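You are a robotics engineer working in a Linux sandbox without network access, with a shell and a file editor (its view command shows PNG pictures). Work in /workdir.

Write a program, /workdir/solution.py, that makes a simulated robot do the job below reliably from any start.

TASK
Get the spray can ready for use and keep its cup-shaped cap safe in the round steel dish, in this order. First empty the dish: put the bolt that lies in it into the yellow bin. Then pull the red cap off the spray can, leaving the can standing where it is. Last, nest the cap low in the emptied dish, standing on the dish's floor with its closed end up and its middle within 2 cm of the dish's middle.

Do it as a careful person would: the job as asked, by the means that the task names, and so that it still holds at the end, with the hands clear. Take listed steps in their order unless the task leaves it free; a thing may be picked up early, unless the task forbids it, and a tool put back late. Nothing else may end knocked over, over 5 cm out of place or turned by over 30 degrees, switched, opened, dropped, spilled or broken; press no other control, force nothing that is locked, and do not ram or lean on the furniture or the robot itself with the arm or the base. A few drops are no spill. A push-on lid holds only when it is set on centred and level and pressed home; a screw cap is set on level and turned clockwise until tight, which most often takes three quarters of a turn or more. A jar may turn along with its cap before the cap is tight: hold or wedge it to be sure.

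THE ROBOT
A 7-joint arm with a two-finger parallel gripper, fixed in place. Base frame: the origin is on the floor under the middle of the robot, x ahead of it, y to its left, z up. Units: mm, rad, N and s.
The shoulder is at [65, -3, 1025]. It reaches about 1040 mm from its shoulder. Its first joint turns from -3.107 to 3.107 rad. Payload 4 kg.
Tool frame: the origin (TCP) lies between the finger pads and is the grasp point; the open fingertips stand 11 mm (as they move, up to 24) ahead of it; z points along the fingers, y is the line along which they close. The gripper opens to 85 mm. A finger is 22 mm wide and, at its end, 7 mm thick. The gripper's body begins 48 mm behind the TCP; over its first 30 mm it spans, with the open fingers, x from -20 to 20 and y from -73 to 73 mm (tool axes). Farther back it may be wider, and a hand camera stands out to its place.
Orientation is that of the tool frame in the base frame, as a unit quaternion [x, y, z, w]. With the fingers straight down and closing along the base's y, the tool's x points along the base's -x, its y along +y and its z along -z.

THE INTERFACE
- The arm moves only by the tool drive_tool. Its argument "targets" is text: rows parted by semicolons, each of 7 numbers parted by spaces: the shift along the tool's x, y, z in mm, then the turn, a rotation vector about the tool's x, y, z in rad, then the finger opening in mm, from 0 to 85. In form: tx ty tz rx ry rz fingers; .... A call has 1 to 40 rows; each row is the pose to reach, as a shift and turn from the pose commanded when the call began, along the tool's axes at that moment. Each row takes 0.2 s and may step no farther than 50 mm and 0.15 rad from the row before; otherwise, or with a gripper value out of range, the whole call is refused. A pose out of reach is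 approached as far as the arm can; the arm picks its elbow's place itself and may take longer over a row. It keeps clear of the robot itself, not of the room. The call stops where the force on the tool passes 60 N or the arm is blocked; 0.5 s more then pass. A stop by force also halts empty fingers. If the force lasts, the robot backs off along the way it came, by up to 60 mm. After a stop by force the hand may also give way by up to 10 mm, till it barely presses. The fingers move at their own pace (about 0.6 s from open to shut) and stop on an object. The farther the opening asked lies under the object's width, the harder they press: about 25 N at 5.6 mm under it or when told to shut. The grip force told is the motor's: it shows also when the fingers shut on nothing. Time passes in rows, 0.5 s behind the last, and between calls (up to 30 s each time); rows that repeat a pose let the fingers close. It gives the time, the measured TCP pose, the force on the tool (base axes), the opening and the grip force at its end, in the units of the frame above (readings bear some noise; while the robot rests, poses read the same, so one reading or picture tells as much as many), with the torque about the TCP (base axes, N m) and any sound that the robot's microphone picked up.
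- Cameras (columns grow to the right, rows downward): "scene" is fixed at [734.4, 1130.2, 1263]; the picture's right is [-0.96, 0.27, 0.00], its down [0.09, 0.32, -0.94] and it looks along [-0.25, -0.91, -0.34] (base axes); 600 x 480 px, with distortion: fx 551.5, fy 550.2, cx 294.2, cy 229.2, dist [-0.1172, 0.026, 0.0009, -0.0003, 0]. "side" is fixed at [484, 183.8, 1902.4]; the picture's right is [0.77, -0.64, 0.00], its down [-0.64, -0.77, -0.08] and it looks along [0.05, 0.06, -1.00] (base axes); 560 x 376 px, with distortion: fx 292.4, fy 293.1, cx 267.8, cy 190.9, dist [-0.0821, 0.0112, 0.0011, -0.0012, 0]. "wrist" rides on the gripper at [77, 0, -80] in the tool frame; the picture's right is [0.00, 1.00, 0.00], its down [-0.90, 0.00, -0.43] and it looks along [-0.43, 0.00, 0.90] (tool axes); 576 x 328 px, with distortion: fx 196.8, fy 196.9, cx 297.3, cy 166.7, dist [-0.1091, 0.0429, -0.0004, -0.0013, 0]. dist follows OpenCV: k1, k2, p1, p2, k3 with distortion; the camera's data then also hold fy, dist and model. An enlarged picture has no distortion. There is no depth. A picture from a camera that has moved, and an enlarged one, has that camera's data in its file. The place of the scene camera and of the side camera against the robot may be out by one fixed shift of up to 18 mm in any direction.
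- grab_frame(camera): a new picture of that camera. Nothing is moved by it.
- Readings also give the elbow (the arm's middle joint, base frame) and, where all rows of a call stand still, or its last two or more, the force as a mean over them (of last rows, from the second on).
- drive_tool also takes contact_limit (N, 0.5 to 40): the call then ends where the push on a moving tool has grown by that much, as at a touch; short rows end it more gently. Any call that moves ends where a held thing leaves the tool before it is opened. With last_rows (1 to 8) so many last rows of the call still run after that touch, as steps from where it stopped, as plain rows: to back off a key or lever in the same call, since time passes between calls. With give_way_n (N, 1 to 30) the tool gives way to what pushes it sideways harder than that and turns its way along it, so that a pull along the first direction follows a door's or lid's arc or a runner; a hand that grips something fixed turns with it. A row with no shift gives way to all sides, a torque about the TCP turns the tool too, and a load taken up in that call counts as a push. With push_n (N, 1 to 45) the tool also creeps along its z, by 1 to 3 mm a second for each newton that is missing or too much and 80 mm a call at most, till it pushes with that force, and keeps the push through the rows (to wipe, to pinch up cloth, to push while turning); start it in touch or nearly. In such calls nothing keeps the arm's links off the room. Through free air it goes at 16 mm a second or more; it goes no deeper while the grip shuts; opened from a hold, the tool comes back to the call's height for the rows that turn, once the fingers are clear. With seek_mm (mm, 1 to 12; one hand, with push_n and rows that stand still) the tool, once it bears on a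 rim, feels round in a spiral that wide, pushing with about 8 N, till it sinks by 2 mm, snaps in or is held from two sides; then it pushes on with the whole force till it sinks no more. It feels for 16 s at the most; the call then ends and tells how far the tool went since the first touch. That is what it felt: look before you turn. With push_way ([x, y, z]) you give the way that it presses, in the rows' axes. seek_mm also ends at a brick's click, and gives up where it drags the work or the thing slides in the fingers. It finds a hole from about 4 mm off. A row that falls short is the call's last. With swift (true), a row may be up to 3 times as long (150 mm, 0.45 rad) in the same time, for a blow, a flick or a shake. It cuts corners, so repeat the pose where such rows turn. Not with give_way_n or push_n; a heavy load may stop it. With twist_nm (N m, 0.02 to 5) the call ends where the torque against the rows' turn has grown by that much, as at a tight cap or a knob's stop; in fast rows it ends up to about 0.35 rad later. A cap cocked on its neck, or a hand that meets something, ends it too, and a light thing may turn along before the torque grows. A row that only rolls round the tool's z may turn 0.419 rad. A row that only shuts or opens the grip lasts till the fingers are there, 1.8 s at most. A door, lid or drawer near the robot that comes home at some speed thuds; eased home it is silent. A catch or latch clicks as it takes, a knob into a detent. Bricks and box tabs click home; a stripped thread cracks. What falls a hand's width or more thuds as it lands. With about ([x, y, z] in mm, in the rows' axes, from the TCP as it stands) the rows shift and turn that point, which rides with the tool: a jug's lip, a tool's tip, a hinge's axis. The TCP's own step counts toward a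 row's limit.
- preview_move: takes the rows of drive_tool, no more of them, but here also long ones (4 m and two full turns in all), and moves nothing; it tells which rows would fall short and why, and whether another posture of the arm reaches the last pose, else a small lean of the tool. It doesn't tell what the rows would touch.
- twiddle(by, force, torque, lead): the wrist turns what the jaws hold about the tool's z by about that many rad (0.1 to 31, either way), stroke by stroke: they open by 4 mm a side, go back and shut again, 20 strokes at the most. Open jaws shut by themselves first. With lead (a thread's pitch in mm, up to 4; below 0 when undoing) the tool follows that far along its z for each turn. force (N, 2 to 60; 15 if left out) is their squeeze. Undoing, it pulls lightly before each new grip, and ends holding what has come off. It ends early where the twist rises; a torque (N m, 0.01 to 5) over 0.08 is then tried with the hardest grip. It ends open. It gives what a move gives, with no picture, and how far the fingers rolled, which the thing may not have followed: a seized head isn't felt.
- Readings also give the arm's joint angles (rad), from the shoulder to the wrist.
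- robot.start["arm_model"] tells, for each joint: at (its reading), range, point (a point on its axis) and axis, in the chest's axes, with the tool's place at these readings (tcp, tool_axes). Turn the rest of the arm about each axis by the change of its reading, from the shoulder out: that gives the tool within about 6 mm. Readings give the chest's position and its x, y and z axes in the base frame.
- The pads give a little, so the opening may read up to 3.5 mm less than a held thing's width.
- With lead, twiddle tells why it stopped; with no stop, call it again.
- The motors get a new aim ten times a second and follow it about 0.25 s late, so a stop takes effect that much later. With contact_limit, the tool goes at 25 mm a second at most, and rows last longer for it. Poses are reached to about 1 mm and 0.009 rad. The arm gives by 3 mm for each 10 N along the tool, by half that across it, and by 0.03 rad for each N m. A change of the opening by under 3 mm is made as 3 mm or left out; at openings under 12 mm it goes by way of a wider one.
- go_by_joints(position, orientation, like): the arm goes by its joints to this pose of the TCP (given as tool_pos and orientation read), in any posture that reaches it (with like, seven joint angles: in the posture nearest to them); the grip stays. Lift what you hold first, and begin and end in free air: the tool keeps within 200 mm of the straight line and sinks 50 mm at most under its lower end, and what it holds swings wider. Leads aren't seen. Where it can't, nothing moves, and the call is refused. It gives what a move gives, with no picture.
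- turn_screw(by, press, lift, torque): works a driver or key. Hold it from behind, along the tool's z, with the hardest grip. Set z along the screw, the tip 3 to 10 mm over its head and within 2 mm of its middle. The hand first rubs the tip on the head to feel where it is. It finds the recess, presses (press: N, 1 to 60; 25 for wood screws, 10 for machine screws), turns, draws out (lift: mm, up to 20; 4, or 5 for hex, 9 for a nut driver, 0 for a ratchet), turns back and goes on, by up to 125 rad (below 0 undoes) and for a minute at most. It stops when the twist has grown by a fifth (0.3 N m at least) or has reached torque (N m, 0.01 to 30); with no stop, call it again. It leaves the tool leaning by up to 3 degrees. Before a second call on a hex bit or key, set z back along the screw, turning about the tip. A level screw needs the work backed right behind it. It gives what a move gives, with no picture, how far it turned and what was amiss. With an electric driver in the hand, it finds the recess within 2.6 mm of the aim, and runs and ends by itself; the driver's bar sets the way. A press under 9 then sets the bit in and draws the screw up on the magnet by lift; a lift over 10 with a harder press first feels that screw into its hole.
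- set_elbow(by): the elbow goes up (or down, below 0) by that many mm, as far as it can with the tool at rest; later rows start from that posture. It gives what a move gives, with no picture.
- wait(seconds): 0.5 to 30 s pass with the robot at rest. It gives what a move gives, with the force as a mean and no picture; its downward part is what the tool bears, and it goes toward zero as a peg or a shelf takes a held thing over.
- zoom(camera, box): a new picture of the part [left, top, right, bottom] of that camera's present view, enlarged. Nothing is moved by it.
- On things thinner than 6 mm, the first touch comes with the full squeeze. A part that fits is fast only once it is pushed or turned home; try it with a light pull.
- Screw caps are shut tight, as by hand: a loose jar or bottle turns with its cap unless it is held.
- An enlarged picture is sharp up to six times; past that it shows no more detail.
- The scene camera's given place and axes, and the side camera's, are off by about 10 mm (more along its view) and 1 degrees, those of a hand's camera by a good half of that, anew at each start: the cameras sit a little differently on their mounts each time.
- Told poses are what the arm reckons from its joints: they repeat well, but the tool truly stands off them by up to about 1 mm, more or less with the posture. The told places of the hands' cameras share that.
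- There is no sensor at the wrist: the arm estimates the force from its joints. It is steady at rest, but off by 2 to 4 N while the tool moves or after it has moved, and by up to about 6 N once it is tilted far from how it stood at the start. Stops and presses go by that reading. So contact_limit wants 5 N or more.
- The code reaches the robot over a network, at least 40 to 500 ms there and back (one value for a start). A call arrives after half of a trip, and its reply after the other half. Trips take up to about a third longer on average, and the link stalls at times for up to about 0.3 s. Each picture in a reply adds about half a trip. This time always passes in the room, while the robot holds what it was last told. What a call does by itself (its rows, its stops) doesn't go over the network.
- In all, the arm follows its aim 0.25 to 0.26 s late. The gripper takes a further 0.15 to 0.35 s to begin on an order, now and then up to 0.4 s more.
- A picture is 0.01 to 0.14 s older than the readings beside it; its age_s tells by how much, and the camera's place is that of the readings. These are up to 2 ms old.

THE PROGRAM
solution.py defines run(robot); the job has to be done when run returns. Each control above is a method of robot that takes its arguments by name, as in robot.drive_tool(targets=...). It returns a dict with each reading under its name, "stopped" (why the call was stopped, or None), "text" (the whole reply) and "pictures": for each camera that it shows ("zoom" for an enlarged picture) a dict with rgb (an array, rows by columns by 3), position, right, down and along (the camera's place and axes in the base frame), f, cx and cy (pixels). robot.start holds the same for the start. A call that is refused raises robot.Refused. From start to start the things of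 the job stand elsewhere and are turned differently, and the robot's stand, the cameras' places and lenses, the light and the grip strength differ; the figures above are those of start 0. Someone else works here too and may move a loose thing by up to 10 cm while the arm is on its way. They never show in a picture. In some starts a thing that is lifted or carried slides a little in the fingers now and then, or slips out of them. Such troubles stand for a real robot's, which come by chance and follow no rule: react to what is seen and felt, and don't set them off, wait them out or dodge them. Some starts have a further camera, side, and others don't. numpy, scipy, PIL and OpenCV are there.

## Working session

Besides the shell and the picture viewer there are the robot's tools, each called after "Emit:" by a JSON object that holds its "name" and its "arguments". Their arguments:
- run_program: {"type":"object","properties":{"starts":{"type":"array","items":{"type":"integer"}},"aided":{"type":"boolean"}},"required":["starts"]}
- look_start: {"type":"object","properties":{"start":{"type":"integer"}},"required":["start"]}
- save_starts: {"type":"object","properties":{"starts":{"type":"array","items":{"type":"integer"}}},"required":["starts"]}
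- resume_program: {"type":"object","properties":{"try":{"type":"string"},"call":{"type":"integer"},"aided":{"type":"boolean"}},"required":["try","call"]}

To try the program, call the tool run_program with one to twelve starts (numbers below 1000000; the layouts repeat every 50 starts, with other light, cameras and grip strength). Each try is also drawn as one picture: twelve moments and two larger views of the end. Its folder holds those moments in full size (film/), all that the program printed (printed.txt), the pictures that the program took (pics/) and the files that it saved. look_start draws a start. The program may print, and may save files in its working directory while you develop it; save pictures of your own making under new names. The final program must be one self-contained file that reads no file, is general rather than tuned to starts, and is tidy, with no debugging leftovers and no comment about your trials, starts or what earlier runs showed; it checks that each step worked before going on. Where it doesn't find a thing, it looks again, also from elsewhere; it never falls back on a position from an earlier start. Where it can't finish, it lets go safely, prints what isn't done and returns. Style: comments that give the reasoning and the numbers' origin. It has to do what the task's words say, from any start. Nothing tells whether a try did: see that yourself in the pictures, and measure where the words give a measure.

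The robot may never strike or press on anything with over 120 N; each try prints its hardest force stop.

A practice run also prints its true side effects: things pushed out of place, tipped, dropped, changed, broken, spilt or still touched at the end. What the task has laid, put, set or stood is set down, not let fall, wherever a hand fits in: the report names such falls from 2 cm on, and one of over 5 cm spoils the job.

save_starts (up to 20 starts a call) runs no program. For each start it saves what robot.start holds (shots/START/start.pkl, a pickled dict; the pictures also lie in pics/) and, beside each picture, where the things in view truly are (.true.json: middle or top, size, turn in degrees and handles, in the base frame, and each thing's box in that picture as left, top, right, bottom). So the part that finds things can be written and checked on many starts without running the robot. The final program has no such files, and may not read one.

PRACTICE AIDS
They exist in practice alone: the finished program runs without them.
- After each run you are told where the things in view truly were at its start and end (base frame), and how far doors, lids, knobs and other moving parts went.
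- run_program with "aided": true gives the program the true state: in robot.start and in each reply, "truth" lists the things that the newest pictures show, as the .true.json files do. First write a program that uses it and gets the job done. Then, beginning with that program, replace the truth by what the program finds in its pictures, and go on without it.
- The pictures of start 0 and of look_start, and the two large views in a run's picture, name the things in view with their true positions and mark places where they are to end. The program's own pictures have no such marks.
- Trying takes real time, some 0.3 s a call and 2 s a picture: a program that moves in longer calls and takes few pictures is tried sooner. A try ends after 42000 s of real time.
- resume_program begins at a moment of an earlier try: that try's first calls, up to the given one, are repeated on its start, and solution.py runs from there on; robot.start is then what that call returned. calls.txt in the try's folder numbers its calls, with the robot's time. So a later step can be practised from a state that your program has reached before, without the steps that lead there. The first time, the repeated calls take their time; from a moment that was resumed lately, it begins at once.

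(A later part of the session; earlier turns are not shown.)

View /workdir/chk_074.png

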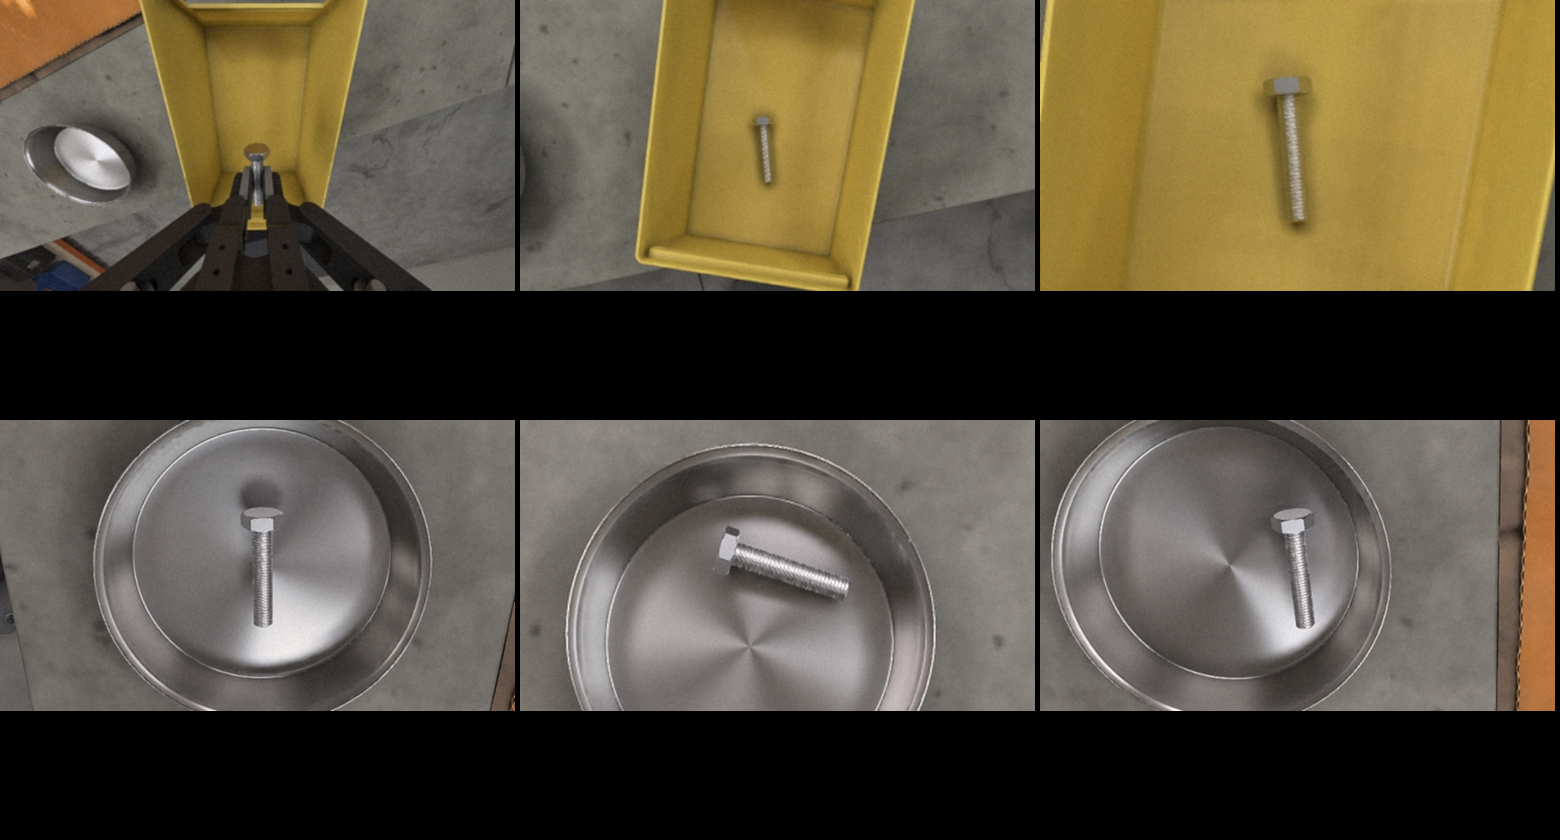

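```bash
cd /workdir; cmp solution.py runs/074_start45/solution.py && echo "identical to the tried file"; grep -n -i -E "truth|open\(|pickle|imwrite|\.save\(|np\.load|start [0-9]|trial|debug" solution.py; python3 -m py_compile solution.py && echo compiles; grep -n "^import\|^from" solution.py; sed -n 1262,1286p solution.py
```

```text
identical to the tried file
compiles
9:import itertools
10:from collections import namedtuple
11:from contextlib import suppress
13:import cv2
14:import numpy as np
15:from scipy import ndimage, optimize
16:from scipy.spatial.transform import Rotation
                self.fetch_cap(cap)
                around = self.arm.p
            except Dropped:
                capped, around = False, self.arm.p
        raise Failed("the cap could not be nested in the dish")


def run(robot):
    """After a surprise the robot lets go, looks at everything afresh and goes on, a few times at most."""
    job, troubles = Job(robot), []
    while len(troubles) < 5 and len(set(troubles)) > len(troubles) - 2:
        try:
            job.survey()
            if not job.bolt_in_bin:
                job.empty_dish()
            job.keep_cap()
            print("Done: the bolt lies in the bin, the can stands open, and the cap is nested in the dish.")
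            return
        except (Failed, robot.Refused) as trouble:
            print("Trouble:", trouble)
            troubles.append(str(trouble))
            job.let_go()
    steps = (("the bolt is not in the bin", job.bolt_in_bin), ("the cap is not off the can", job.cap_is_off),
             ("the cap is not nested in the dish", job.cap_nested))
    print("Not done:", "; ".join(step for step, done in steps if not done))
```

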